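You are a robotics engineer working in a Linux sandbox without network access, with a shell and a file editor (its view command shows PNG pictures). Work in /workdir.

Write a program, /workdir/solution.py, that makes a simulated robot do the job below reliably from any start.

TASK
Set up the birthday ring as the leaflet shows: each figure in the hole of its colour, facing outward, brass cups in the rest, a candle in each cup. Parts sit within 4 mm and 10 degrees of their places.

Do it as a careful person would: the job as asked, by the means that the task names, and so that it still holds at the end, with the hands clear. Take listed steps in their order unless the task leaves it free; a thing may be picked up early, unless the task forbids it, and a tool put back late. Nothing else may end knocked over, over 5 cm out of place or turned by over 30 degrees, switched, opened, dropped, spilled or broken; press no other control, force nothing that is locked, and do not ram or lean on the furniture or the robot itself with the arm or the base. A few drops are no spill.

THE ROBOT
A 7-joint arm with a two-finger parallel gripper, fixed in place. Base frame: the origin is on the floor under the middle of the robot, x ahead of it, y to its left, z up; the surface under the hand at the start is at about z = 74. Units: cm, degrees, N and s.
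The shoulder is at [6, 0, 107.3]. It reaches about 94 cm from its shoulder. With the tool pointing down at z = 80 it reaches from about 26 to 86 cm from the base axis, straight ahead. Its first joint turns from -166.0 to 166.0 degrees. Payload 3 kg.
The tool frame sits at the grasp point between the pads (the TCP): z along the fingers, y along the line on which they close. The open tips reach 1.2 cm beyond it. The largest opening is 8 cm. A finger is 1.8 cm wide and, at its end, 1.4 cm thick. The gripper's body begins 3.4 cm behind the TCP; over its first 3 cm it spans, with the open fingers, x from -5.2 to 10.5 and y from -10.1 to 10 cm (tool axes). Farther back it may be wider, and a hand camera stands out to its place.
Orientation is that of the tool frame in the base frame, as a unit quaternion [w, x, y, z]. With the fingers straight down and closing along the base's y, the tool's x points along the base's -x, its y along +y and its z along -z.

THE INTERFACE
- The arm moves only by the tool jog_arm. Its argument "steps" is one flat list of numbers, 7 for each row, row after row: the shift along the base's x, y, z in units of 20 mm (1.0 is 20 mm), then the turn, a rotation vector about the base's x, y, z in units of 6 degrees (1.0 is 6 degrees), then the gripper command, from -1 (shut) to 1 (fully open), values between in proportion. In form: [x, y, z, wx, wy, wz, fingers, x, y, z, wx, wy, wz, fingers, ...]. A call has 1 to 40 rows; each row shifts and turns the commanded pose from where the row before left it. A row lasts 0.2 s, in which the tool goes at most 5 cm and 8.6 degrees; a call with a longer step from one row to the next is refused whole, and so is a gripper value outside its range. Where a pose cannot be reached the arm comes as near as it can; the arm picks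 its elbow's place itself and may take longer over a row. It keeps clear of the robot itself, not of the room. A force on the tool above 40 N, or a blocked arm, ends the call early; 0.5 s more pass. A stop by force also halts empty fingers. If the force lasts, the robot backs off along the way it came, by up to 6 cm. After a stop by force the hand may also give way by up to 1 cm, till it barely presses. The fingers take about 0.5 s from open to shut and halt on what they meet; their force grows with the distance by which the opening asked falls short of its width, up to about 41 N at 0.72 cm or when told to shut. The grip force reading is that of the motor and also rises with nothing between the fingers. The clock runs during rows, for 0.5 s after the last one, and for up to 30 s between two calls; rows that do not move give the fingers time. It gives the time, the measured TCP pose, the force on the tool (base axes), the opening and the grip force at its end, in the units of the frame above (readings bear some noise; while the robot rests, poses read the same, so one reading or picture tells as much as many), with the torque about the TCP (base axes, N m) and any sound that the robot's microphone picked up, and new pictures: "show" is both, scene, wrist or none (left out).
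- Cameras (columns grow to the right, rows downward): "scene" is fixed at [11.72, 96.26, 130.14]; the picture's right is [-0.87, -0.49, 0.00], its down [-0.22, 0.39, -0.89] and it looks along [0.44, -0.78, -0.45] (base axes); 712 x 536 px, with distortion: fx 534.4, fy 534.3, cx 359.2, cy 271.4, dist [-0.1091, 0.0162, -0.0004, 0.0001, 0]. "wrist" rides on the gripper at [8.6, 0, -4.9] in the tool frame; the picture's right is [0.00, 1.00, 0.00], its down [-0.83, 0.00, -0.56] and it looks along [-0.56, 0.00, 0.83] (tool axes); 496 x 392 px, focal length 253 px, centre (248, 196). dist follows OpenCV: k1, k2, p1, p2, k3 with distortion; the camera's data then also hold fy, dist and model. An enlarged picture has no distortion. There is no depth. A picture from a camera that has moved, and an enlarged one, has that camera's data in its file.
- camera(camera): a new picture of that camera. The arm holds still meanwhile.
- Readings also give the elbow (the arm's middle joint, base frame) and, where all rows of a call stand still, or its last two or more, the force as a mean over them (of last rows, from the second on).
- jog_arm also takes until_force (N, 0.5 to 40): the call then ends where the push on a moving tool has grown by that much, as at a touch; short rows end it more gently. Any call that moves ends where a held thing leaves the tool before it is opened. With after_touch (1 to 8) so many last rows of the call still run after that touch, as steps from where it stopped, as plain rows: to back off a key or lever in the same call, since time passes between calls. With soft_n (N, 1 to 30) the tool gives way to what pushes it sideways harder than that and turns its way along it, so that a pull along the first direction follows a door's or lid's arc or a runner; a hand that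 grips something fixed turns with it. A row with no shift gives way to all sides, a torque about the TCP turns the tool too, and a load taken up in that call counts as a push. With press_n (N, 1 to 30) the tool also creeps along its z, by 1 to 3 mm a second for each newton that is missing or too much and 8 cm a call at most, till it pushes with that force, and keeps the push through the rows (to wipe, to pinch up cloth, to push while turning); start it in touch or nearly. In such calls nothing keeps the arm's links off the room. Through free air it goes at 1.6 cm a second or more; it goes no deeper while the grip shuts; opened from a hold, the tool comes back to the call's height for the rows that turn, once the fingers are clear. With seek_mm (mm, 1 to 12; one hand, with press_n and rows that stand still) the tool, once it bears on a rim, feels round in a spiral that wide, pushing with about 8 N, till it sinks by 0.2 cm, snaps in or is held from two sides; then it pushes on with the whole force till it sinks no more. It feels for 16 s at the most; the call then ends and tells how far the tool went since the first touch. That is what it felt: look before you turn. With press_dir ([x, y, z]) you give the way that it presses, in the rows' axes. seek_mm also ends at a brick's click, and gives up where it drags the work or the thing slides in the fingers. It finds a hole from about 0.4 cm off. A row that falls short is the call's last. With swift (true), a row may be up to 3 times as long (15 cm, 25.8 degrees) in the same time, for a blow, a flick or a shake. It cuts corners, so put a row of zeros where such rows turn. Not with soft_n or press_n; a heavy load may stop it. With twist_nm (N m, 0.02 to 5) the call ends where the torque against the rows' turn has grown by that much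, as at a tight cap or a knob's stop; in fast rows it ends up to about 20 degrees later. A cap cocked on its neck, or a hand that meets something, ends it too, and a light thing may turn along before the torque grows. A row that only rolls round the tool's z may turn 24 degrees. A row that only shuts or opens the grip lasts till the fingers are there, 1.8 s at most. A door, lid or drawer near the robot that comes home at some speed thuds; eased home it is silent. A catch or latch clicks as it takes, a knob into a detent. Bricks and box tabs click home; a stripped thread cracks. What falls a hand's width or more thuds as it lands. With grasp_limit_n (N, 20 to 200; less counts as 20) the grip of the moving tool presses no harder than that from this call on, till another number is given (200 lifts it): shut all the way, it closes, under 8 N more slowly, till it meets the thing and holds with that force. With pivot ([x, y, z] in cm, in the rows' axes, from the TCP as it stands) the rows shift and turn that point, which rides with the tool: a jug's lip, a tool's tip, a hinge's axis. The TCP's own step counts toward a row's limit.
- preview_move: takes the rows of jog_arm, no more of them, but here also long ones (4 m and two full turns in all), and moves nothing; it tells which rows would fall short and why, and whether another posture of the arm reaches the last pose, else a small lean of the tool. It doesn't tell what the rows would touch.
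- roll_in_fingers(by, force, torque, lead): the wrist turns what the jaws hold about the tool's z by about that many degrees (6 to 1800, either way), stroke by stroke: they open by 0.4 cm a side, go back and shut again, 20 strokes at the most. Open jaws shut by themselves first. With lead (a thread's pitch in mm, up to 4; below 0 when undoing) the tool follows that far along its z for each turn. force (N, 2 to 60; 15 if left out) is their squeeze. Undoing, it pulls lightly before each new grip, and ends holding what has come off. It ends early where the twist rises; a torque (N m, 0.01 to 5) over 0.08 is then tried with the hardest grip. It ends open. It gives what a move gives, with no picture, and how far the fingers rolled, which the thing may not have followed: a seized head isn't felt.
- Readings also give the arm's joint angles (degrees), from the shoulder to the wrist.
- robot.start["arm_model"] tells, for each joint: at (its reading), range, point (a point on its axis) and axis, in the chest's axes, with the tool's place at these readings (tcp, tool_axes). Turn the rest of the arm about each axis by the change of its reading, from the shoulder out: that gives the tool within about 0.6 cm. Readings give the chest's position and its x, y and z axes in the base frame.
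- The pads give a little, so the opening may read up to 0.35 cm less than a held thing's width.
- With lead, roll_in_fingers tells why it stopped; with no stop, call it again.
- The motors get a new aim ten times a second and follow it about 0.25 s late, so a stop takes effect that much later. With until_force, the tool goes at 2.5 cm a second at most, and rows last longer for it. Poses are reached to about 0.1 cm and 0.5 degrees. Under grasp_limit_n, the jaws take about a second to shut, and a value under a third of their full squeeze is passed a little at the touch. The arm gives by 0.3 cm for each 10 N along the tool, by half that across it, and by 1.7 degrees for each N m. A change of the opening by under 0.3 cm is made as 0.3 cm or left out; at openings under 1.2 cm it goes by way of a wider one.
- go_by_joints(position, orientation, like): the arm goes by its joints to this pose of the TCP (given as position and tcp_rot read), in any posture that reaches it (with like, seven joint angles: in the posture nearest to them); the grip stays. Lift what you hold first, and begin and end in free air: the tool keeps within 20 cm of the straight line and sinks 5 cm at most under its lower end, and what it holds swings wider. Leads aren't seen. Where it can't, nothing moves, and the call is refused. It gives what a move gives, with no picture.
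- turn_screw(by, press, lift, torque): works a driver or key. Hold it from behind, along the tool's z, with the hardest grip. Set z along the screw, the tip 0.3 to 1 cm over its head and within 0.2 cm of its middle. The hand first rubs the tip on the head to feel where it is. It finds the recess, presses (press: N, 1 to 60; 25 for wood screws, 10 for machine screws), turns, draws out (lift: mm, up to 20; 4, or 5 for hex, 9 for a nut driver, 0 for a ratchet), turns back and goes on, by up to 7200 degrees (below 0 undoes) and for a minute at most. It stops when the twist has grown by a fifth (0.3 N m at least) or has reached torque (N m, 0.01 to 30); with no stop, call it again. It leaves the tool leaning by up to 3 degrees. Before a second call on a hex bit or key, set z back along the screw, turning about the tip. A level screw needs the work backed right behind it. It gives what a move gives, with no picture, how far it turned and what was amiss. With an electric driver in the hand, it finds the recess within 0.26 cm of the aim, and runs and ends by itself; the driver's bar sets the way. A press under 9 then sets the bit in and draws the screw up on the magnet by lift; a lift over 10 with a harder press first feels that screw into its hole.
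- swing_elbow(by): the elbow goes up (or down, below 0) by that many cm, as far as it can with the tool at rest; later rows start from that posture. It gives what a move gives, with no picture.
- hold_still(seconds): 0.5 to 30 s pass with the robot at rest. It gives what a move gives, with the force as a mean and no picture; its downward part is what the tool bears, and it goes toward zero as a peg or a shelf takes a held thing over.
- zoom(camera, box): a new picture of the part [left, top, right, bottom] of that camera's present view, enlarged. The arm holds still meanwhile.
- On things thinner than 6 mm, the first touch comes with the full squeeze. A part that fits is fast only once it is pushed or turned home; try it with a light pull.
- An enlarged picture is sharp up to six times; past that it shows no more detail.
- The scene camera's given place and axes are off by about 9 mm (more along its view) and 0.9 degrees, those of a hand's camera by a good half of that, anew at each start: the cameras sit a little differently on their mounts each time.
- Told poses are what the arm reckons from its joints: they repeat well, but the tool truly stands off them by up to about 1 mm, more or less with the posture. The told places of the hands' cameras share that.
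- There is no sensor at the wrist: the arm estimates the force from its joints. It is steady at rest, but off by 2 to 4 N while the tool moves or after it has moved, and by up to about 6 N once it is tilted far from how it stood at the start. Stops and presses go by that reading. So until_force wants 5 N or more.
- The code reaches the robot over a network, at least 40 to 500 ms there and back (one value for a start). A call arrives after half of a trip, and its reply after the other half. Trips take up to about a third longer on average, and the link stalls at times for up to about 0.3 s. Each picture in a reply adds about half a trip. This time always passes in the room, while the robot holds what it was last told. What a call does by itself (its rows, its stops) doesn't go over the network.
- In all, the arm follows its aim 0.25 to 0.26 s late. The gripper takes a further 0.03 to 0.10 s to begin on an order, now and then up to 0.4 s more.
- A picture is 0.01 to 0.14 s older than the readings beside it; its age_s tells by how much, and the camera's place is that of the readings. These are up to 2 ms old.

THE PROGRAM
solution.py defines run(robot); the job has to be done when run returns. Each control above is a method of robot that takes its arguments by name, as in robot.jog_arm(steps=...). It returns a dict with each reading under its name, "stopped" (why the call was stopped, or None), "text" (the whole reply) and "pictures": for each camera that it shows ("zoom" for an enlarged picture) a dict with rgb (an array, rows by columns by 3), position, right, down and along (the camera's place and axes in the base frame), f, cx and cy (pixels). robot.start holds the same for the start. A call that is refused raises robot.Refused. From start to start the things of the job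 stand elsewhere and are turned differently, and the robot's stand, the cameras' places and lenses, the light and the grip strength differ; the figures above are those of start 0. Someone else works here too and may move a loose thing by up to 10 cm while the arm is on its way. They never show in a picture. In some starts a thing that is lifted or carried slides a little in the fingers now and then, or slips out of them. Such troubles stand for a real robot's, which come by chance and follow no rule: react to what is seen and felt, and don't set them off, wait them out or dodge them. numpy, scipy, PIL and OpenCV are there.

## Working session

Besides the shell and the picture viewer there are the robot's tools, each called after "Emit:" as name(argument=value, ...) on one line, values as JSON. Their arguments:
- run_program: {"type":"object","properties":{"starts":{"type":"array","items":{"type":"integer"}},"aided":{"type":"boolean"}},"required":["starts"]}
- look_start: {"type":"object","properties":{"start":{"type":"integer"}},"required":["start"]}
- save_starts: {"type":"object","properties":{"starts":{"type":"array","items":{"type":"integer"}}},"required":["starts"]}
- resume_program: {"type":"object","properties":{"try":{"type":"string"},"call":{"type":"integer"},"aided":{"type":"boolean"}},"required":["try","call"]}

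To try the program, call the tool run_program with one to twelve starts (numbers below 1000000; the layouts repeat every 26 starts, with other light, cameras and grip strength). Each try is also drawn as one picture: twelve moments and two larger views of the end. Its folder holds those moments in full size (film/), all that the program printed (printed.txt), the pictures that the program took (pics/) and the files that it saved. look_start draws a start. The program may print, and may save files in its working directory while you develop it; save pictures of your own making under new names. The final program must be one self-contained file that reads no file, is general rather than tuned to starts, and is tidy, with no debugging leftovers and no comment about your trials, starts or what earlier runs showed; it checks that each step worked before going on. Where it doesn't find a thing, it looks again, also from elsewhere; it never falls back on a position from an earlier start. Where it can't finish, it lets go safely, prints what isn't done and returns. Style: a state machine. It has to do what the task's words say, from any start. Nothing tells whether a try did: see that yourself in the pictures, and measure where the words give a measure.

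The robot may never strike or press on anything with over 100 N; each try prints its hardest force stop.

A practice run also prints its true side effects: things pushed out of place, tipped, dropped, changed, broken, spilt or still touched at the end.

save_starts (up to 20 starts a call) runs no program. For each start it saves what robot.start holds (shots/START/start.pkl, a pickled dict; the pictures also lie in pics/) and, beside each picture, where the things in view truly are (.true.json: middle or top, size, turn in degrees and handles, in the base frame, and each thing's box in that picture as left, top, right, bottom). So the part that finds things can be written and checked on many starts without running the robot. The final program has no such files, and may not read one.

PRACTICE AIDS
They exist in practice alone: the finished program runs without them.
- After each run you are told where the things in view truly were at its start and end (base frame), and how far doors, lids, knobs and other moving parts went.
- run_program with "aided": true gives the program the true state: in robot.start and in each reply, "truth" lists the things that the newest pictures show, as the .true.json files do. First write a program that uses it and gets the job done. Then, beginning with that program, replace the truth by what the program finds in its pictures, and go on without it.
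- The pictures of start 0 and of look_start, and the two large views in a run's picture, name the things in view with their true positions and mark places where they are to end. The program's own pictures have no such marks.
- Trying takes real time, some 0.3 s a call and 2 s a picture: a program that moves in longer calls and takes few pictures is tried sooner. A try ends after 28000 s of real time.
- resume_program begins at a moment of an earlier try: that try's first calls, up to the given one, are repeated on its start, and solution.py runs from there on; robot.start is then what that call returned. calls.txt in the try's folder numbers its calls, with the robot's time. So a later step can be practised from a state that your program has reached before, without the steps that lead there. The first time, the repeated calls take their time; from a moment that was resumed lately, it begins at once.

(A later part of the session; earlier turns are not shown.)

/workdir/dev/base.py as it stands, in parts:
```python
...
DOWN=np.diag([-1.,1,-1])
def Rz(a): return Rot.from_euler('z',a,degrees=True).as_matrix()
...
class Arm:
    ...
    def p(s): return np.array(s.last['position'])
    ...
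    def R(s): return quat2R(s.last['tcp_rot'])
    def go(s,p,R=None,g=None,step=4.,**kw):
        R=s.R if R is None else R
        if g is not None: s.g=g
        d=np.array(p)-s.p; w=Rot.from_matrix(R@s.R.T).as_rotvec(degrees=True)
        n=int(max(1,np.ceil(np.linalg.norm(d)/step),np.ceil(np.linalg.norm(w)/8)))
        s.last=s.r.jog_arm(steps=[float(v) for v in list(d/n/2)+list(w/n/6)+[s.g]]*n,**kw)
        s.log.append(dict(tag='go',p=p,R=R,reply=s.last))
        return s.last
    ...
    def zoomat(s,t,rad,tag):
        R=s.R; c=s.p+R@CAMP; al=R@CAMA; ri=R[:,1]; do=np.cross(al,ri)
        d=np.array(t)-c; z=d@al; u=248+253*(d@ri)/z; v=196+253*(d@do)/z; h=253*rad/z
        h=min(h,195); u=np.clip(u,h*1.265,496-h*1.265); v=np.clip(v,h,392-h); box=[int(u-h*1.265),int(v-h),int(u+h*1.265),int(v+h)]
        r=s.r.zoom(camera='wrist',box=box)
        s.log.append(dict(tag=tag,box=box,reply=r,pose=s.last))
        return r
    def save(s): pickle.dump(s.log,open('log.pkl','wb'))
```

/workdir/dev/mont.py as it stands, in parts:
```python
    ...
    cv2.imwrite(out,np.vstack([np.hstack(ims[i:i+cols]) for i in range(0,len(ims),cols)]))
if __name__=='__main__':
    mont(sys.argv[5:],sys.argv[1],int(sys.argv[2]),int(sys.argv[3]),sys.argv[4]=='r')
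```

View /workdir/tmp/a.png

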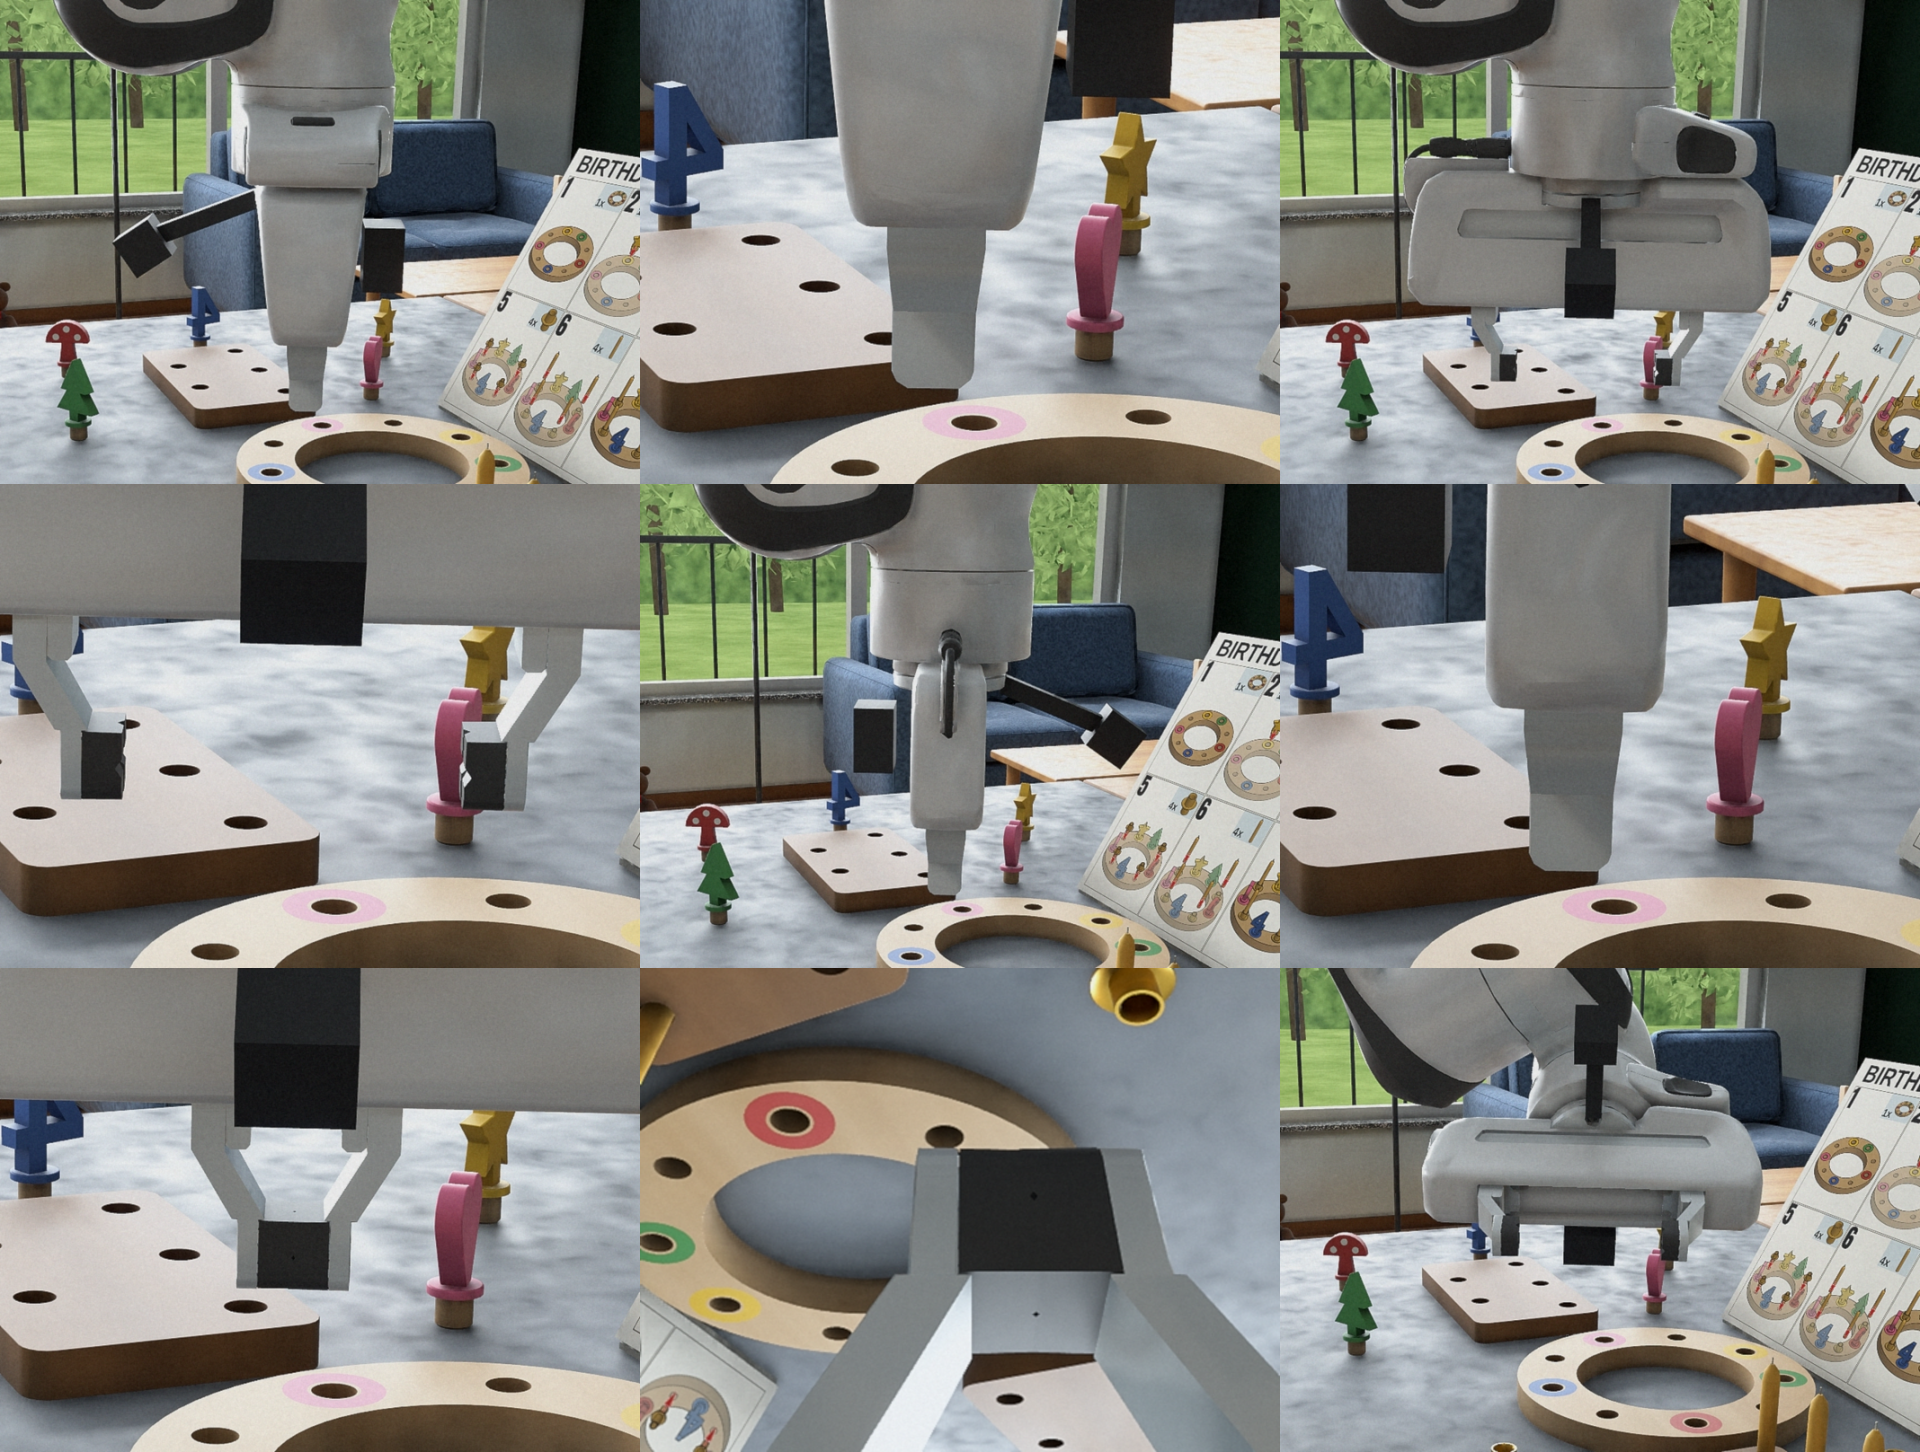

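View /workdir/tmp/b.png

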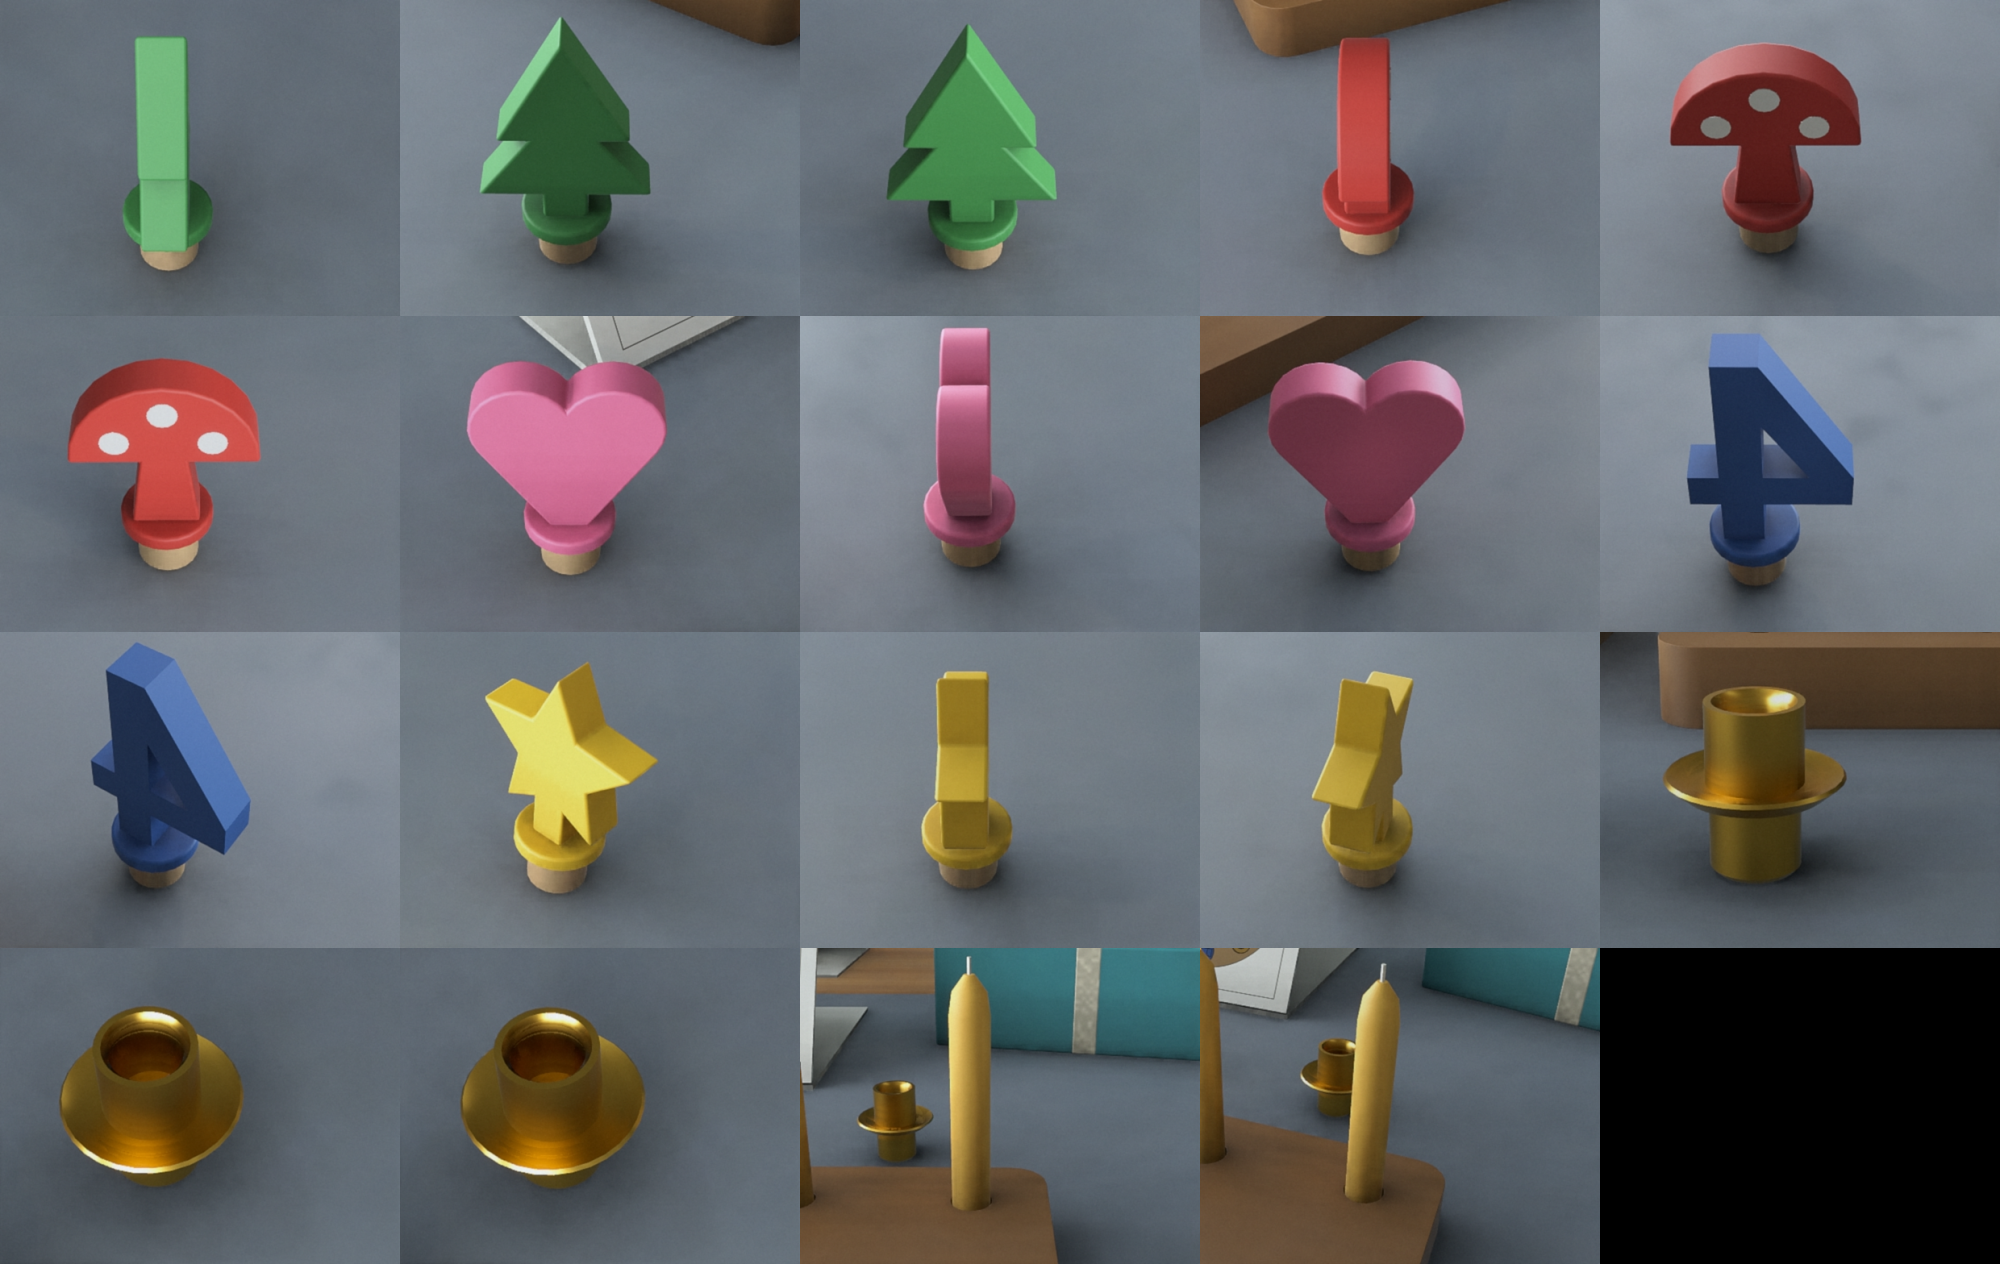

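```bash
cd /workdir; python3 - <<'E'
import pickle,numpy as np
from scipy.spatial.transform import Rotation as Rot
L=pickle.load(open('runs/006_start1/log.pkl','rb'))
t=0
for l in L:
    if l['tag']=='go':
        r=l['reply']; q=r['tcp_rot']; R=Rot.from_quat(q[1:]+q[:1]).as_matrix()
        print(np.round(l['p']),np.round(r['position']-np.array(l['p']),2),np.round(Rot.from_matrix(R@l['R'].T).magnitude()*57.3,1),round(r['time']-t,1),np.round(r['joint angles']).astype(int),r['stopped'] or '', [ (k,v) for k,v in r.items() if k not in ('stopped','text','time','position','tcp_rot','contact_force','torque','gripper_width','gripper_force','joint angles','elbow','chest position','chest axes','pictures','truth')] or '')
        t=r['time']
E
```

```text
[ 48. -15.  93.] [ 0.02 -0.01 -0.03] 0.1 1.3 [  3  -4 -22 147  -3  37   5]  [("joints allow a turn about the tool's z of", [110.0, -210.0])]
[ 48. -15.  93.] [-0.04 -0.02 -0.02] 0.5 4.1 [  6  -4 -26 147  -3  37 -85]  [("joints allow a turn about the tool's z of", [200.0, -120.0])]
[ 48. -15.  93.] [-0.04  0.   -0.02] 0.2 4.1 [  10   -5  -30  147   -4   37 -174]  [("joints allow a turn about the tool's z of", [290.0, -30.0])]
[ 48. -15.  93.] [-0.02  0.01 -0.04] 0.5 4.1 [  4  -4 -24 147  -3  37 -84]  [("joints allow a turn about the tool's z of", [200.0, -120.0])]
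[ 48. -15.  95.] [0.03 0.02 0.11] 0.3 3.6 [ 14  14 -11 131 -56  86 -32]  [("joints allow a turn about the tool's z of", [150.0, -170.0])]
[ 48. -15.  98.] [-0.04  0.03 -0.09] 0.5 3.7 [  5 -11 -25 145  -7  45 -15]  [("joints allow a turn about the tool's z of", [140.0, -230.0])]
[57.  8. 96.] [-0.01 -0.1   0.  ] 0.3 3.0 [ 18   3  -9 132   1  44   9]  [("joints allow a turn about the tool's z of", [110.0, -210.0])]
[67.  8. 94.] [0.09 0.06 0.08] 0.2 2.8 [13 35 -8 86  7 84  3]  [("joints allow a turn about the tool's z of", [130.0, -240.0])]
[64. 12. 95.] [-0.01  0.02 -0.08] 0.1 3.0 [ 24  17 -15 115  18  52  67]  [("joints allow a turn about the tool's z of", [50.0, -280.0])]
[64.  4. 95.] [-0.12  0.06 -0.08] 0.3 5.1 [ 11  16  -5 116 -11  52 -67]  [("joints allow a turn about the tool's z of", [190.0, -150.0])]
[ 65.   8. 100.] [-0.    0.03  0.  ] 0.4 3.0 [  11    6   -1  128  -32   31 -115]  [("joints allow a turn about the tool's z of", [230.0, -90.0])]
[51.  3. 94.] [-0.01 -0.05  0.09] 0.6 4.7 [  8  -8  -4 155  10  19 -25]  [("joints allow a turn about the tool's z of", [150.0, -240.0])]
[39. 34. 92.] [-0.04 -0.01  0.01] 0.3 3.4 [  5   2  43 141 -18  40 118]  [("joints allow a turn about the tool's z of", [0.0, -350.0])]
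[37. 23. 92.] [ 0.09 -0.04  0.  ] 0.6 3.6 [ 24 -15  15 165   9  19  -3]  [("joints allow a turn about the tool's z of", [160.0, -260.0])]
[49. 32. 92.] [-0.1  -0.05 -0.02] 0.3 5.9 [  33   14    4  123    0   53 -177]  [("joints allow a turn about the tool's z of", [330.0, -30.0])]
[41. 19. 93.] [0.04 0.06 0.1 ] 0.3 4.6 [ 29 -13  -3 158  16  30 -68]  [("joints allow a turn about the tool's z of", [220.0, -190.0])]
[39. 50. 91.] [ 0.06 -0.02 -0.07] 0.3 3.6 [ 44  21  15 116 -22  44  98]  [("joints allow a turn about the tool's z of", [30.0, -330.0])]
[43. 41. 91.] [-0.06 -0.03  0.04] 0.5 3.7 [ 12  13  34 134  -8  26 -15]  [("joints allow a turn about the tool's z of", [140.0, -230.0])]
[48. 54. 91.] [-0.04  0.14  0.04] 0.2 5.8 [  18   54   51   79  -42   78 -174]  [("joints allow a turn about the tool's z of", [310.0, -40.0])]
[46. 39. 93.] [-0.03 -0.05 -0.  ] 0.5 5.1 [ -1  15  43 130  -4  33 -51]  [("joints allow a turn about the tool's z of", [180.0, -190.0])]
[69. 34. 91.] [-0.03  0.13 -0.13] 0.4 4.2 [ 30  38   1  89 -13  50  75]  [("joints allow a turn about the tool's z of", [70.0, -300.0])]
[70. 24. 91.] [-0.02 -0.11  0.09] 0.2 3.7 [ -4  33  26 102 -12  40 -27]  [("joints allow a turn about the tool's z of", [180.0, -210.0])]
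[81. 25. 91.] [-0.29 -0.08 -0.16] 2.1 3.9 [   8   74   33   27  -23   88 -119]  [('out of reach, approached as far as the arm can', 'row 12 (row 12: the arm is stretched; short by 0.3 cm and 2.0 degrees)'), ("joints allow a turn about the tool's z of", [240.0, -90.0])]
[71. 22. 93.] [-0.03 -0.01  0.06] 0.3 3.7 [ -6  33  26  99  -8  44 -48]  [("joints allow a turn about the tool's z of", [180.0, -180.0])]
[66. 47. 92.] [ 0.01  0.03 -0.01] 0.5 2.2 [ 15  52  32  71 -18  60 -66]  [("joints allow a turn about the tool's z of", [200.0, -150.0])]
[70. 56. 92.] [-2.92 -5.98 -0.09] 56.3 2.3 [  29   74   31   26  -20   86 -102]  [('out of reach, approached as far as the arm can', 'row 5 (row 5: the arm is stretched; short by 0.5 cm and 4.0 degrees)'), ("joints allow a turn about the tool's z of", [220.0, -110.0])]
[63. 45. 93.] [ 0.07 -0.09  0.09] 0.2 2.8 [ 17  39  24  88  -9  50 -46]  [("joints allow a turn about the tool's z of", [180.0, -180.0])]
[79. 50. 91.] [-5.08 -1.65  0.62] 43.5 3.6 [38 73 -2 25 -5 75 44]  [('out of reach, approached as far as the arm can', 'row 13 (row 13: the arm is stretched; short by 0.7 cm and 5.0 degrees)'), ("joints allow a turn about the tool's z of", [70.0, -250.0])]
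[78. 40. 91.] [ 0.07 -0.    0.01] 0.3 3.3 [ 24  58   9  54  -6  58 -10]  [("joints allow a turn about the tool's z of", [140.0, -210.0])]
[88. 39. 91.] [-8.48  0.6  -0.01] 73.0 2.7 [ 24  73  13  27  -7  72 -30]  [('out of reach, approached as far as the arm can', 'row 3 (row 3: the arm is stretched; short by 0.7 cm and 6.0 degrees)'), ("joints allow a turn about the tool's z of", [150.0, -180.0])]
[81. 36. 93.] [-0.76  1.61 -0.74] 8.6 1.6 [ 22  73  14  25  -7  74 -40]  [('out of reach, approached as far as the arm can', 'row 2 (row 2: the arm is stretched; short by 0.7 cm and 3.0 degrees)'), ("joints allow a turn about the tool's z of", [160.0, -170.0])]
[35. -9. 84.] [ 0.01  0.16 -0.05] 0.2 5.5 [  18   -7  -36  166  153   15 -171]  [("joints allow a turn about the tool's z of", [80.0, -40.0])]
[44. -6. 89.] [-1.01 -0.36 -0.64] 7.5 4.1 [ -32   16   27  130  164  -33 -119]  [('out of reach, approached as far as the arm can', 'row 9 (row 9: joint 5, 6 at its end (1 is at the shoulder); short by 1.2 cm and 8.0 degrees)'), ("joints allow a turn about the tool's z of", [230.0, -90.0])]
[50. -9. 89.] [-7.    2.9  -0.66] 64.1 1.5 [ -32   16   27  130  164  -33 -120]  [('out of reach, approached as far as the arm can', 'row 1 (row 1: joint 5, 6 at its end (1 is at the shoulder); short by 0.8 cm and 6.0 degrees)'), ("joints allow a turn about the tool's z of", [230.0, -90.0])]
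[43. -6. 93.] [-0.01 -0.01 -4.4 ] 0.6 1.4 [ -33   15   28  130  165  -33 -120]  [('out of reach, approached as far as the arm can', 'row 1 (row 1: joint 5, 6 at its end (1 is at the shoulder); short by 1.9 cm and 1.0 degrees)'), ("joints allow a turn about the tool's z of", [230.0, -90.0])]
[ 54. -27.  88.] [-0.1  -0.01  0.07] 0.5 2.6 [ -85   37   62  120  130  -15 -173]  [("joints allow a turn about the tool's z of", [320.0, -70.0])]
[ 62. -30.  93.] [-6.44  2.52 -3.35] 49.7 1.9 [ -74   44   54  100  149  -33 -209]  [('out of reach, approached as far as the arm can', 'row 3 (row 3: joint 6, 7 at its end (1 is at the shoulder); short by 0.7 cm and 4.0 degrees)'), ("joints allow a turn about the tool's z of", [340.0, 0.0])]
```

```bash
cd /workdir; cat > dev/cal0.py <<'E'
import pickle,numpy as np,cv2
from scipy.spatial.transform import Rotation as Rot
from scipy.optimize import least_squares
from scipy.ndimage import map_coordinates, gaussian_filter1d
class V:
    def __init__(s,pic,mount=np.zeros(6)):
        s.rgb=pic['rgb']; s.f=pic['f']; s.c=np.array([pic['cx'],pic['cy']])-.5
        s.R0=Rot.from_matrix(np.array([pic['right'],pic['down'],pic['along']]).T).as_matrix(); s.p0=np.array(pic['position']); s.set(mount)
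    def set(s,m): s.p=s.p0+s.R0@m[:3]; s.R=s.R0@Rot.from_rotvec(m[3:6]).as_matrix(); s.k=1+(m[6] if len(m)>6 else 0)
    def proj(s,P):
        d=(np.asarray(P)-s.p)@s.R; return d[...,:2]/d[...,2:]*s.f*s.k+s.c
    def ray(s,uv):
        uv=(np.asarray(uv,float)-s.c)/s.f/s.k; return np.concatenate([uv,np.ones(uv.shape[:-1]+(1,))],-1)@s.R.T
    def plane(s,uv,z):
        r=s.ray(uv); return s.p+r*((z-s.p[2])/r[...,2:])
    def sample(s,uv):
        return cv2.remap(s.rgb.astype(np.float32),uv[...,0].astype(np.float32),uv[...,1].astype(np.float32),cv2.INTER_LINEAR)
def edges(v,uv,n,r):
    t=np.arange(-r,r+.01,.25); S=v.sample(uv[:,None]+n[:,None]*t[None,:,None])
    G=np.linalg.norm(gaussian_filter1d(S,2.5,axis=1,order=1),axis=2); i=G[:,1:-1].argmax(1)+1; k=np.arange(len(i))
    a,b,c=G[k,i-1],G[k,i],G[k,i+1]
    return t[i]+.25*np.clip((a-c)/(2*(a-2*b+c)-1e-9),-.5,.5),b*4
def calib(pics,ring,usef=False,verbose=True):
    vs=[V(p) for p in pics]
    hues={0:110,2:1,4:65,5:25,7:167}
    obs=[]
    hole=lambda x,k:np.array([x[0]+x[4]*np.cos(x[3]+np.radians(40*k)),x[1]+x[4]*np.sin(x[3]+np.radians(40*k)),x[2]])
    x=np.array([*ring['centre'][:2],76.1,np.radians(ring['yaw']-90),9.8])
    for v in vs:
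        h=cv2.cvtColor(v.rgb,cv2.COLOR_RGB2HSV).astype(int)
        for k,hu in hues.items():
            m=((abs((h[...,0]-hu+90)%180-90)<(4 if k==5 else 8))&(h[...,1]>(130 if k==5 else 70))).astype(np.uint8)
            uv=v.proj(hole(x,k))
            for c in cv2.findContours(m,cv2.RETR_EXTERNAL,cv2.CHAIN_APPROX_NONE)[0]:
                if len(c)>60:
                    e=cv2.fitEllipse(c)
                    if np.linalg.norm(e[0]-uv)<22 and cv2.contourArea(c)>.96*np.pi/4*e[1][0]*e[1][1]: obs.append((v,k,np.array(e[0])))
    def res(p):
        for v in vs: v.set(p[5:])
        return np.concatenate([v.proj(hole(p,k))-uv for v,k,uv in obs])
    s=least_squares(res,np.r_[x,np.zeros(6)],loss='soft_l1'); p=np.r_[s.x[:5],2.05,.83,12.5,7.1,s.x[5:]]
    if usef: p=np.r_[p,0]
    a=np.linspace(0,2*np.pi,40,endpoint=False); U=np.c_[np.cos(a),np.sin(a),0*a]
    def pts(p):
        return np.vstack([hole(p,k)+U*p[5] for k in hues]+[hole(p,k)+U*p[6] for k in range(9)]+[p[:3]+U*p[7],p[:3]+U*p[8]])
    N=np.tile(U,(16,1))
    for r in (3,2,1.5):
        ob=[]
        for v in vs:
            v.set(p[9:]); P=pts(p); uv=v.proj(P); t=v.proj(P+.01*np.cross(N,[0,0,1]))-uv; n=t[:,::-1]*[1,-1]; n/=np.linalg.norm(n,axis=1)[:,None]
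            d,g=edges(v,uv,n,r); ok=(g>6)&(abs(d)<r-.4); ok[-80:]&=False; ob.append((uv+n*d[:,None],n,ok))
        def res(p):
            o=[]
            for v,(uv,n,ok) in zip(vs,ob):
                v.set(p[9:]); o.append(((v.proj(pts(p))-uv)*n).sum(1)[ok])
            return np.concatenate(o)
        s=least_squares(res,p,loss='cauchy',f_scale=.4,x_scale='jac'); p=s.x
    if verbose:
      print(np.round(p[:9],3),np.round(p[9:12],3),np.round(np.degrees(p[12:15]),2),p[15:],np.median(abs(s.fun)))
      for v,(uv,n,ok) in zip(vs,ob):
        s=least_squares(lambda q:((v.proj(pts(np.r_[q,p[4:]]))-uv)*n).sum(1)[ok],p[:4],loss='cauchy',f_scale=.3); print('  ',np.round(s.x-p[:4],3),ok.sum(),round(np.median(abs(s.fun)),3))
    return p
if __name__=='__main__':
    L=pickle.load(open('runs/006_start1/log.pkl','rb'))
    pics=[l['reply']['pictures']['zoom'] for l in L if l['tag']=='ring']
    ring=L[0]['reply']['truth'][0]
    calib(pics,ring,True); p=calib(pics,ring); np.save('tmp/m6.npy',p)
    print([(l['box'],l['reply']['pictures']['zoom']['f'],l['reply']['pictures']['zoom']['cx'],l['reply']['pictures']['zoom']['cy']) for l in L if 'box' in l][1:9])
E
python3 dev/cal0.py
```

```text
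[ 6.50430000e+01  8.26200000e+00  7.61720000e+01 -3.18200000e+00
  1.00500000e+01  1.98500000e+00  8.60000000e-01 -2.39903277e+06
  2.02101650e+06] [-0.835  0.169  0.444] [ 0.51  0.02 -0.29] [-0.00563658] 0.13239973702803948
   [ 0.018  0.006  0.004 -0.   ] 560 0.083
   [-0.009  0.007 -0.005 -0.   ] 560 0.078
   [ 0.004 -0.004 -0.021 -0.   ] 560 0.093
   [ 0.    -0.007  0.019  0.   ] 560 0.081
   [-0.005  0.002  0.003  0.   ] 560 0.068
   [-0.008 -0.026  0.003  0.   ] 560 0.116
[ 6.50420000e+01  8.26100000e+00  7.61650000e+01 -3.18200000e+00
  9.99400000e+00  1.97400000e+00  8.55000000e-01  1.44681532e+06
 -3.82041759e+05] [-0.834  0.157  0.451] [ 0.48  0.03 -0.27] [] 0.13354506098641172
   [ 0.016  0.006  0.007 -0.   ] 560 0.087
   [-0.009  0.007 -0.008 -0.   ] 560 0.083
   [ 0.004 -0.002 -0.022 -0.   ] 560 0.106
   [ 0.    -0.009  0.02   0.   ] 560 0.078
   [-0.006  0.002 -0.001  0.   ] 560 0.07
   [-0.013 -0.029  0.01   0.   ] 560 0.11
[([99, 78, 398, 314], 419.6, 247.2, 196.0), ([75, 58, 419, 330], 364.5, 249.4, 198.9), ([87, 70, 408, 323], 390.9, 248.8, 195.2), ([86, 69, 407, 322], 390.9, 250.3, 196.8), ([111, 88, 383, 303], 461.2, 249.8, 196.9), ([110, 84, 389, 305], 448.7, 245.3, 198.7), ([191, 152, 303, 240], 1120.2, 252.4, 196.0), ([192, 149, 304, 238], 1114.1, 248.0, 207.0)]
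```

```bash
cd /workdir; cat > dev/rect.py <<'E'
import sys; sys.path.insert(0,'dev')
from cal0 import *
L=pickle.load(open('runs/006_start1/log.pkl','rb')); m=np.load('tmp/m6.npy')[9:]
T={t['name'].split()[-1]:t for t in L[0]['reply']['truth']}
def rect(v,c,yaw,off,S=70,W=2.8,H=8.4):
    ex=np.array([np.cos(yaw),np.sin(yaw),0]); n=np.array([-ex[1],ex[0],0]); sg=np.sign((v.p-c)@n)
    X,Z=np.meshgrid(np.arange(-W*S,W*S)/S,np.arange(H*S,-.3*S,-1)/S)
    im=v.sample(v.proj(c+X[...,None]*ex+Z[...,None]*[0,0,1]+sg*off*n)).astype(np.uint8)[...,::-1].copy()
    g=im.copy()
    for x in np.arange(-2.5,2.6,.5): cv2.line(g,(int((x+W)*S),0),(int((x+W)*S),2000),(255,255,255) if x%1==0 else (0,0,0))
    for z in np.arange(0,H,.5):
        cv2.line(g,(0,int((H-z)*S)),(2000,int((H-z)*S)),(255,255,255) if z%1==0 else (0,0,0))
    im=cv2.addWeighted(im,.7,g,.3,0)
    for z in range(int(H)+1): cv2.putText(im,str(z),(0,int((H-z)*S)),0,.5,(255,255,255))
    return im
P={}
for l in L:
    if 'box' in l: P.setdefault(l['tag'],[]).append(V(l['reply']['pictures']['zoom'],m))
ims=[]
for n,i in (('tree',2),('toadstool',2),('heart',0),('number',0),('star',0)):
    t=T[n]; ims.append(rect(P[n][i],np.array([*t['centre'][:2],74.06]),np.radians(t['yaw']),.6))
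a=np.hstack(ims)
b=np.hstack([rect(P['cup'][0],np.array([46.1,-9.4,74.06]),np.pi/2,0,S=160,W=2,H=3.5)[:600],rect(P['candle'][0],np.array([64.3,-26.7,74.56]),np.pi/2,0,S=60,W=2,H=9.7)[:600],rect(P['tree'][0],np.array([42.7,27.4,74.06]),np.radians(-56+90),0)[:600]])
b=np.hstack([b,np.zeros((600,a.shape[1]-b.shape[1],3),np.uint8)])
cv2.imwrite('tmp/a.png',np.vstack([a,b]))
E
python3 dev/rect.py
```

```text
(no output)
```

View /workdir/tmp/a.png

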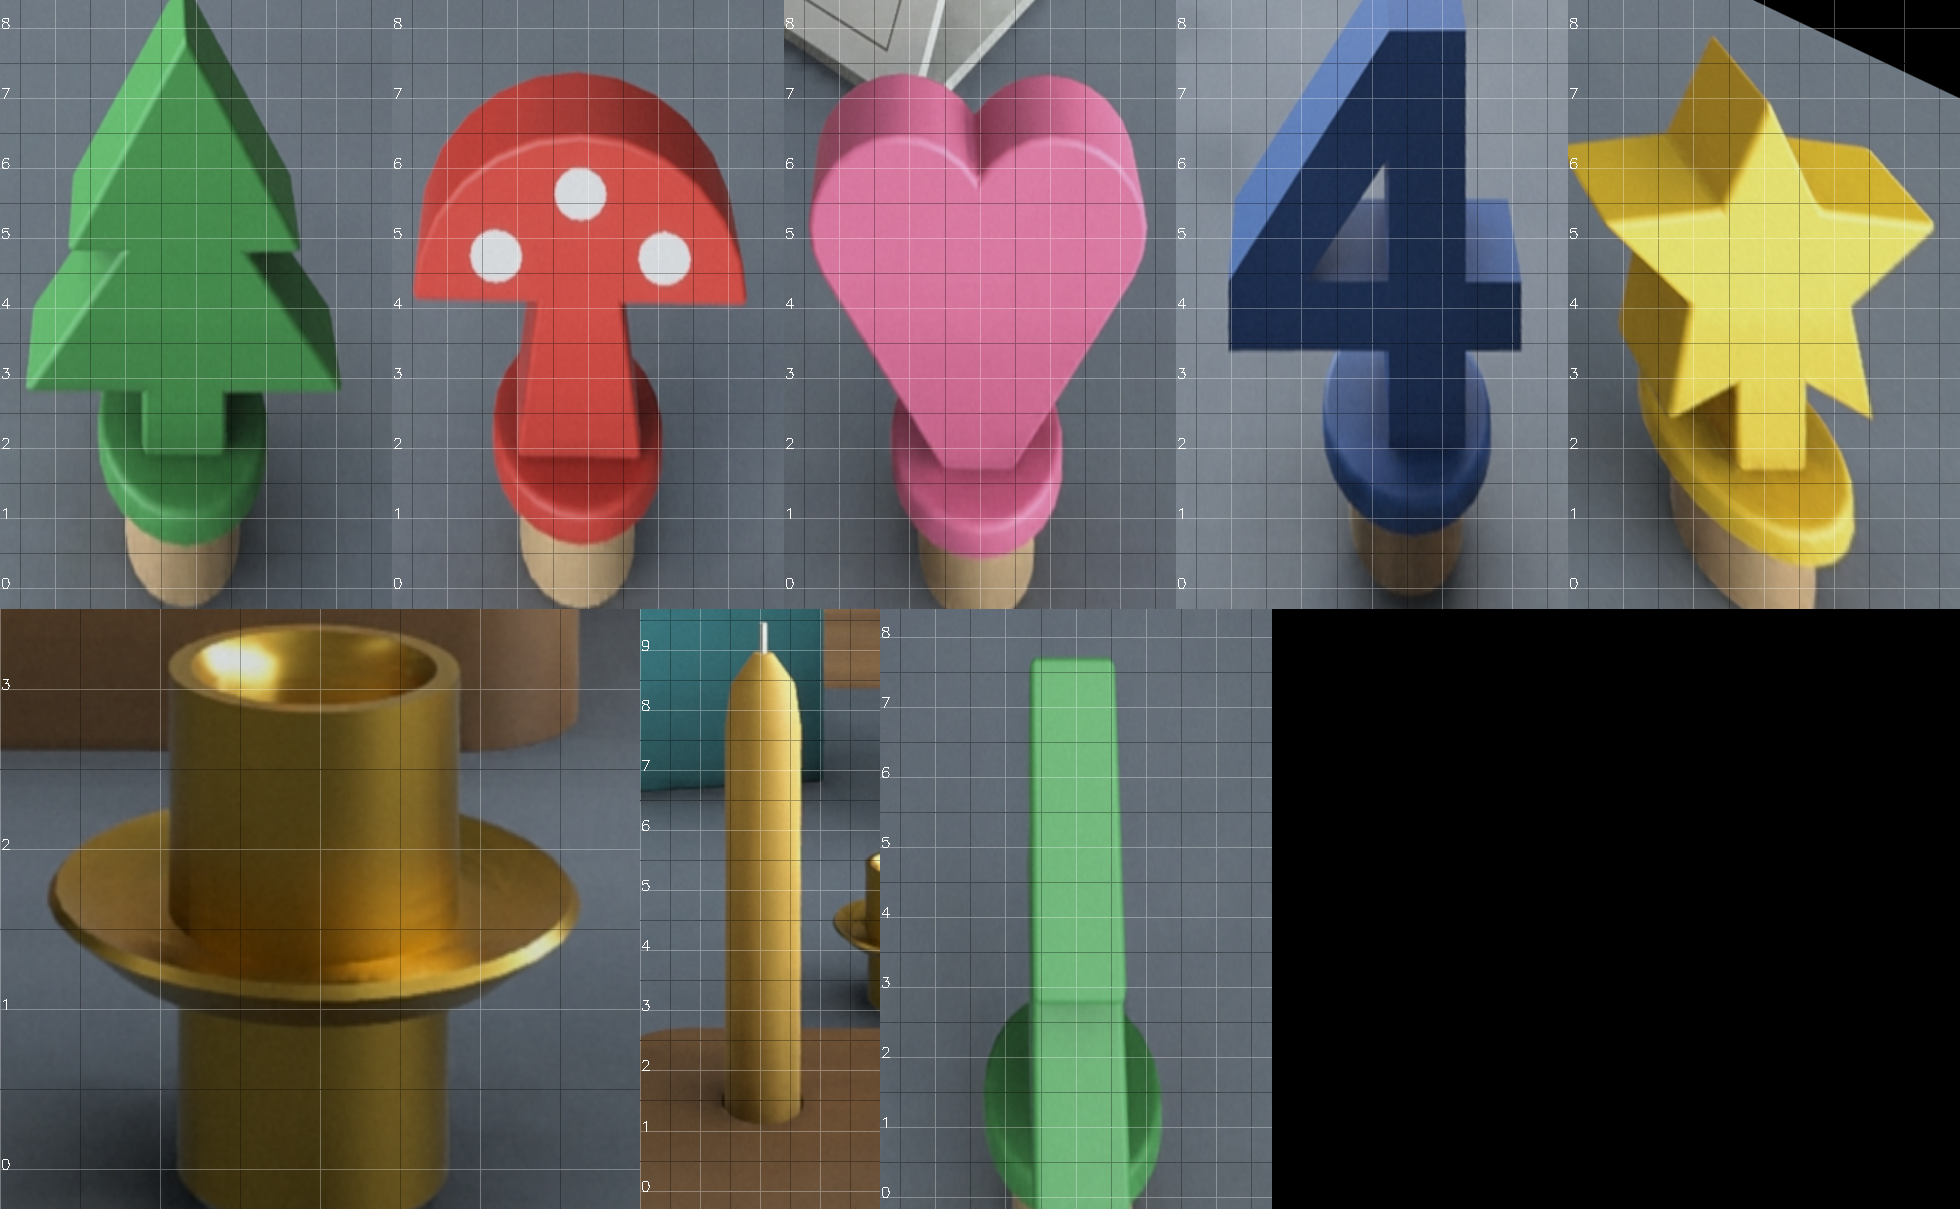

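```bash
cd /workdir; cat dev/base.py > solution.py; cat >> solution.py <<'E'
SK=('text','tcp_rot','torque','joint angles','elbow','chest position','chest axes','pictures','truth',"joints allow a turn about the tool's z of")
def pr(a,tag): print(tag,*[v if k in('time','position','contact_force','gripper_width','gripper_force') else (k,v) for k,v in a.last.items() if k not in SK and v is not None])
def tr(r,n,near):
    t=min([t for t in r['truth'] if n in t['name']],key=lambda t:np.linalg.norm(np.array(t['centre'])-near)); print('     truth',n,t['centre'],t['yaw'],t['tilt'],r['truth'][0]['centre'],r['truth'][0]['yaw'])
def gj(a,p,R,like=None):
    q=Rot.from_matrix(R).as_quat(); kw={'like':like} if like else {}
    a.last=a.r.go_by_joints(position=[float(v) for v in p],orientation=[float(q[i]) for i in (3,0,1,2)],**kw); pr(a,'gj'); print('   ',a.last['joint angles'],np.round(p,2))
def run(robot):
    a=Arm(robot); c=np.array([65.042,8.261,76.165]); hole=lambda k:c+10*np.array([np.cos(-3.182+np.radians(40*k)),np.sin(-3.182+np.radians(40*k)),0])
    try:
      for name,xy,z0,h,yaw,k,yaw2,depth,lift in (('tree',(42.7,27.4),74,5.5,-56,4,-22.3,1.4,0),('cup',(46.9,-3.3),74,3.1,90,1,90,1.4,0),('bees',(64.3,-9.3),74.5,6.8,90,1,90,1.5,1.8)):
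        p=np.array([*xy,z0+h]); R=Rz(yaw)@DOWN; az=np.degrees(np.arctan2(xy[1],xy[0]-6))
        gj(a,p+[0,0,12],R,[az,10,0,130,0,40,az-yaw])
        a.go(p+[0,0,6],R,g=0); pr(a,'pre'); a.zoomat(p-[0,0,h/2],5,'pre')
        a.last=robot.jog_arm(steps=[0,0,0,0,0,0,0]*2); pr(a,'zero')
        a.go(p,R,step=1.5); pr(a,'down')
        a.g=-1; a.last=robot.jog_arm(steps=[0,0,0,0,0,0,-1],grasp_limit_n=20); pr(a,'shut')
        a.go(p+[0,0,10],R); pr(a,'lift'); tr(a.zoomat(a.p-[0,0,h-1.5],4,'held'),name,a.p)
        t=hole(k)+[0,0,h+lift]; R=Rz(yaw2)@DOWN
        a.go(t+[0,0,9],R)
        a.go(t+[0,0,.8],R); pr(a,'hover'); tr(a.zoomat(a.p-[0,0,h-1],3.5,'hover'),name,a.p); a.zoomat(a.p,30,'wide')
        for off in (0,.08,-.08,.16,-.16):
            a.go(t+[off,0,.5],R); pr(a,'above %.2f'%off)
            a.go(t+[off,0,-depth-.3],R,step=.25,until_force=6); pr(a,'  in (seat %.2f)'%(t[2]-depth))
            if off in (0,.16): tr(a.zoomat(a.p-[0,0,h-1],3.5,'in'),name,a.p)
            a.go([a.p[0],a.p[1],t[2]+.5],R)
        a.go(t+[.25,.1,.15],R); pr(a,'seekstart')
        a.last=robot.jog_arm(steps=[0,0,0,0,0,0,-1]*3,press_n=8,seek_mm=4); pr(a,'seek'); tr(a.zoomat(a.p-[0,0,h-1],3.5,'in'),name,a.p)
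        a.g=-.2; a.last=robot.jog_arm(steps=[0,0,0,0,0,0,a.g]); pr(a,'open')
        a.go(a.p+[0,0,10],R); tr(a.zoomat(hole(k)+[0,0,3],6,'after'),name,hole(k))
    finally:
      a.save()
E
```

```text
(no output)
```

Emit:
run_program(starts=[1], aided=true)

```text
start 1: the program ran to its end; ended at 148 s after 105 calls; force stops 0; side effects: none; picture: runs/007_start1/film.png
truly, at the start (base frame, cm): birthday ring middle [65.1, 8.2, 75.0], turned -93.0 degrees; wooden number middle [63.4, 53.9, 77.9], turned -160.0 degrees; wooden tree middle [42.7, 27.4, 77.9], turned -56.0 degrees; wooden toadstool middle [45.6, 47.5, 77.2], turned -23.0 degrees; wooden heart middle [74.7, 29.9, 77.3], turned 53.0 degrees; wooden star middle [83.4, 44.5, 77.5], turned 41.0 degrees; brass cup middle [46.9, -3.3, 75.6], turned 37.0 degrees; beeswax candle middle [64.3, -9.3, 79.0], turned -90.0 degrees; brass cup middle [72.4, -13.2, 75.6], turned -53.0 degrees; beeswax candle middle [64.3, -15.1, 79.0], turned -90.0 degrees; brass cup middle [46.1, -9.4, 75.6], turned 16.0 degrees; beeswax candle middle [64.3, -20.9, 79.0], turned -90.0 degrees; brass cup middle [72.2, -23.1, 75.6], turned -10.0 degrees; beeswax candle middle [64.3, -26.7, 79.0], turned -90.0 degrees; candle block middle [60.5, -18.0, 75.0], turned -90.0 degrees
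truly, at the end (base frame, cm): birthday ring middle [64.9, 8.3, 75.0], turned -93.0 degrees; wooden number middle [63.4, 53.9, 77.9], turned -160.0 degrees; wooden tree middle [74.1, 4.4, 78.5], turned -22.0 degrees; wooden toadstool middle [45.6, 47.5, 77.2], turned -23.0 degrees; wooden heart middle [74.7, 29.9, 77.3], turned 53.0 degrees; wooden star middle [83.4, 44.5, 77.5], turned 41.0 degrees; brass cup middle [57.0, 2.2, 76.2], turned 42.0 degrees; beeswax candle middle [57.0, 2.2, 80.8], turned -89.0 degrees; brass cup middle [72.4, -13.2, 75.6], turned -53.0 degrees; beeswax candle middle [64.3, -15.1, 79.0], turned -90.0 degrees; brass cup middle [46.1, -9.4, 75.6], turned 16.0 degrees; beeswax candle middle [64.3, -20.9, 79.0], turned -90.0 degrees; brass cup middle [72.2, -23.1, 75.6], turned -10.0 degrees; beeswax candle middle [64.3, -26.7, 79.0], turned -90.0 degrees; candle block middle [60.5, -18.0, 75.0], turned -90.0 degrees; leaflet middle [89.6, 3.9, 87.3], turned -89.0 degrees
0.1
shut 107.5 [64.3, -9.3, 81.29] [-0.2, -0.9, -1.2] ('mean force', [-0.21, -0.89, -1.2]) 1.1 17.1
lift 108.9 [64.32, -9.36, 91.28] [0.1, -1.4, -2.5] 1.1 20.2
     truth bees [64.3, -9.4, 89.0] -90.0 0 [64.9, 8.3, 75.0] -93.0
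hover 112.3 [57.19, 2.14, 85.64] [-0.6, -1.7, -0.4] 1.1 20.0
     truth bees [57.1, 2.1, 83.3] -90.0 1 [64.9, 8.3, 75.0] -93.0
above 0.00 114.2 [57.06, 2.2, 85.2] [0.0, -1.3, -0.5] 1.1 19.8
  in (seat 83.27) ('stopped', "stopped in row 9: the force on the tool changed by as much as was asked; the commanded pose now lies on the row's line, as far along as the tool got") 117.2 [57.15, 2.14, 83.12] [-1.2, -1.1, 1.7] 1.1 19.9 ('stopped in row 9', "the force on the tool changed by as much as was asked; the commanded pose now lies on the row's line, as far along as the tool got")
     truth bees [57.1, 2.1, 80.8] -89.0 0 [64.9, 8.3, 75.0] -93.0
above 0.08 119.6 [57.22, 2.11, 85.26] [-0.8, -2.2, -0.8] 1.1 20.1
  in (seat 83.27) 122.4 [57.18, 2.17, 83.12] [-2.5, -2.6, 3.6] 1.1 19.9
above -0.08 124.5 [57.14, 2.07, 85.3] [0.1, -1.7, -0.8] 1.1 20.7
  in (seat 83.27) 127.2 [57.05, 2.19, 83.1] [-0.5, -2.4, 1.2] 1.1 20.6
above 0.16 129.3 [57.3, 2.2, 85.23] [-0.6, -1.8, -0.4] 1.1 20.3
  in (seat 83.27) ('stopped', "stopped in row 5: the force on the tool changed by as much as was asked; the commanded pose now lies on the row's line, as far along as the tool got") 131.1 [57.33, 2.08, 84.63] [0.0, -1.1, 0.7] 1.1 20.3 ('stopped in row 5', "the force on the tool changed by as much as was asked; the commanded pose now lies on the row's line, as far along as the tool got")
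     truth bees [57.3, 2.1, 82.3] -90.0 0 [64.9, 8.3, 75.0] -93.0
above -0.16 133.6 [57.04, 2.14, 85.28] [0.5, -1.4, -1.3] 1.1 20.4
  in (seat 83.27) 136.4 [56.97, 2.1, 83.12] [1.0, -0.1, 2.0] 1.1 20.2
seekstart 138.4 [57.36, 2.16, 84.95] [0.6, -2.5, -0.5] 1.1 20.3
seek ('stopped', 'stopped in row 3: it sank and bears again, or is held from two sides; the commanded pose is now the measured one') 144.7 [57.08, 2.1, 83.06] [-0.1, -2.7, -1.8] ('mean force', [-0.86, -2.3, 4.86]) 1.1 20.7 ('the tool went since the first touch', [-0.34, -0.05, -1.54]) ('stopped in row 3', 'it sank and bears again, or is held from two sides; the commanded pose is now the measured one')
     truth bees [57.0, 2.1, 80.8] -89.0 1 [64.9, 8.3, 75.0] -93.0
open 146.3 [57.09, 2.12, 83.06] [0.0, -2.7, -1.8] ('mean force', [-0.04, -2.69, -1.7]) 3.2 0.0
     truth bees [57.0, 2.2, 80.8] -89.0 0 [64.9, 8.3, 75.0] -93.0
```

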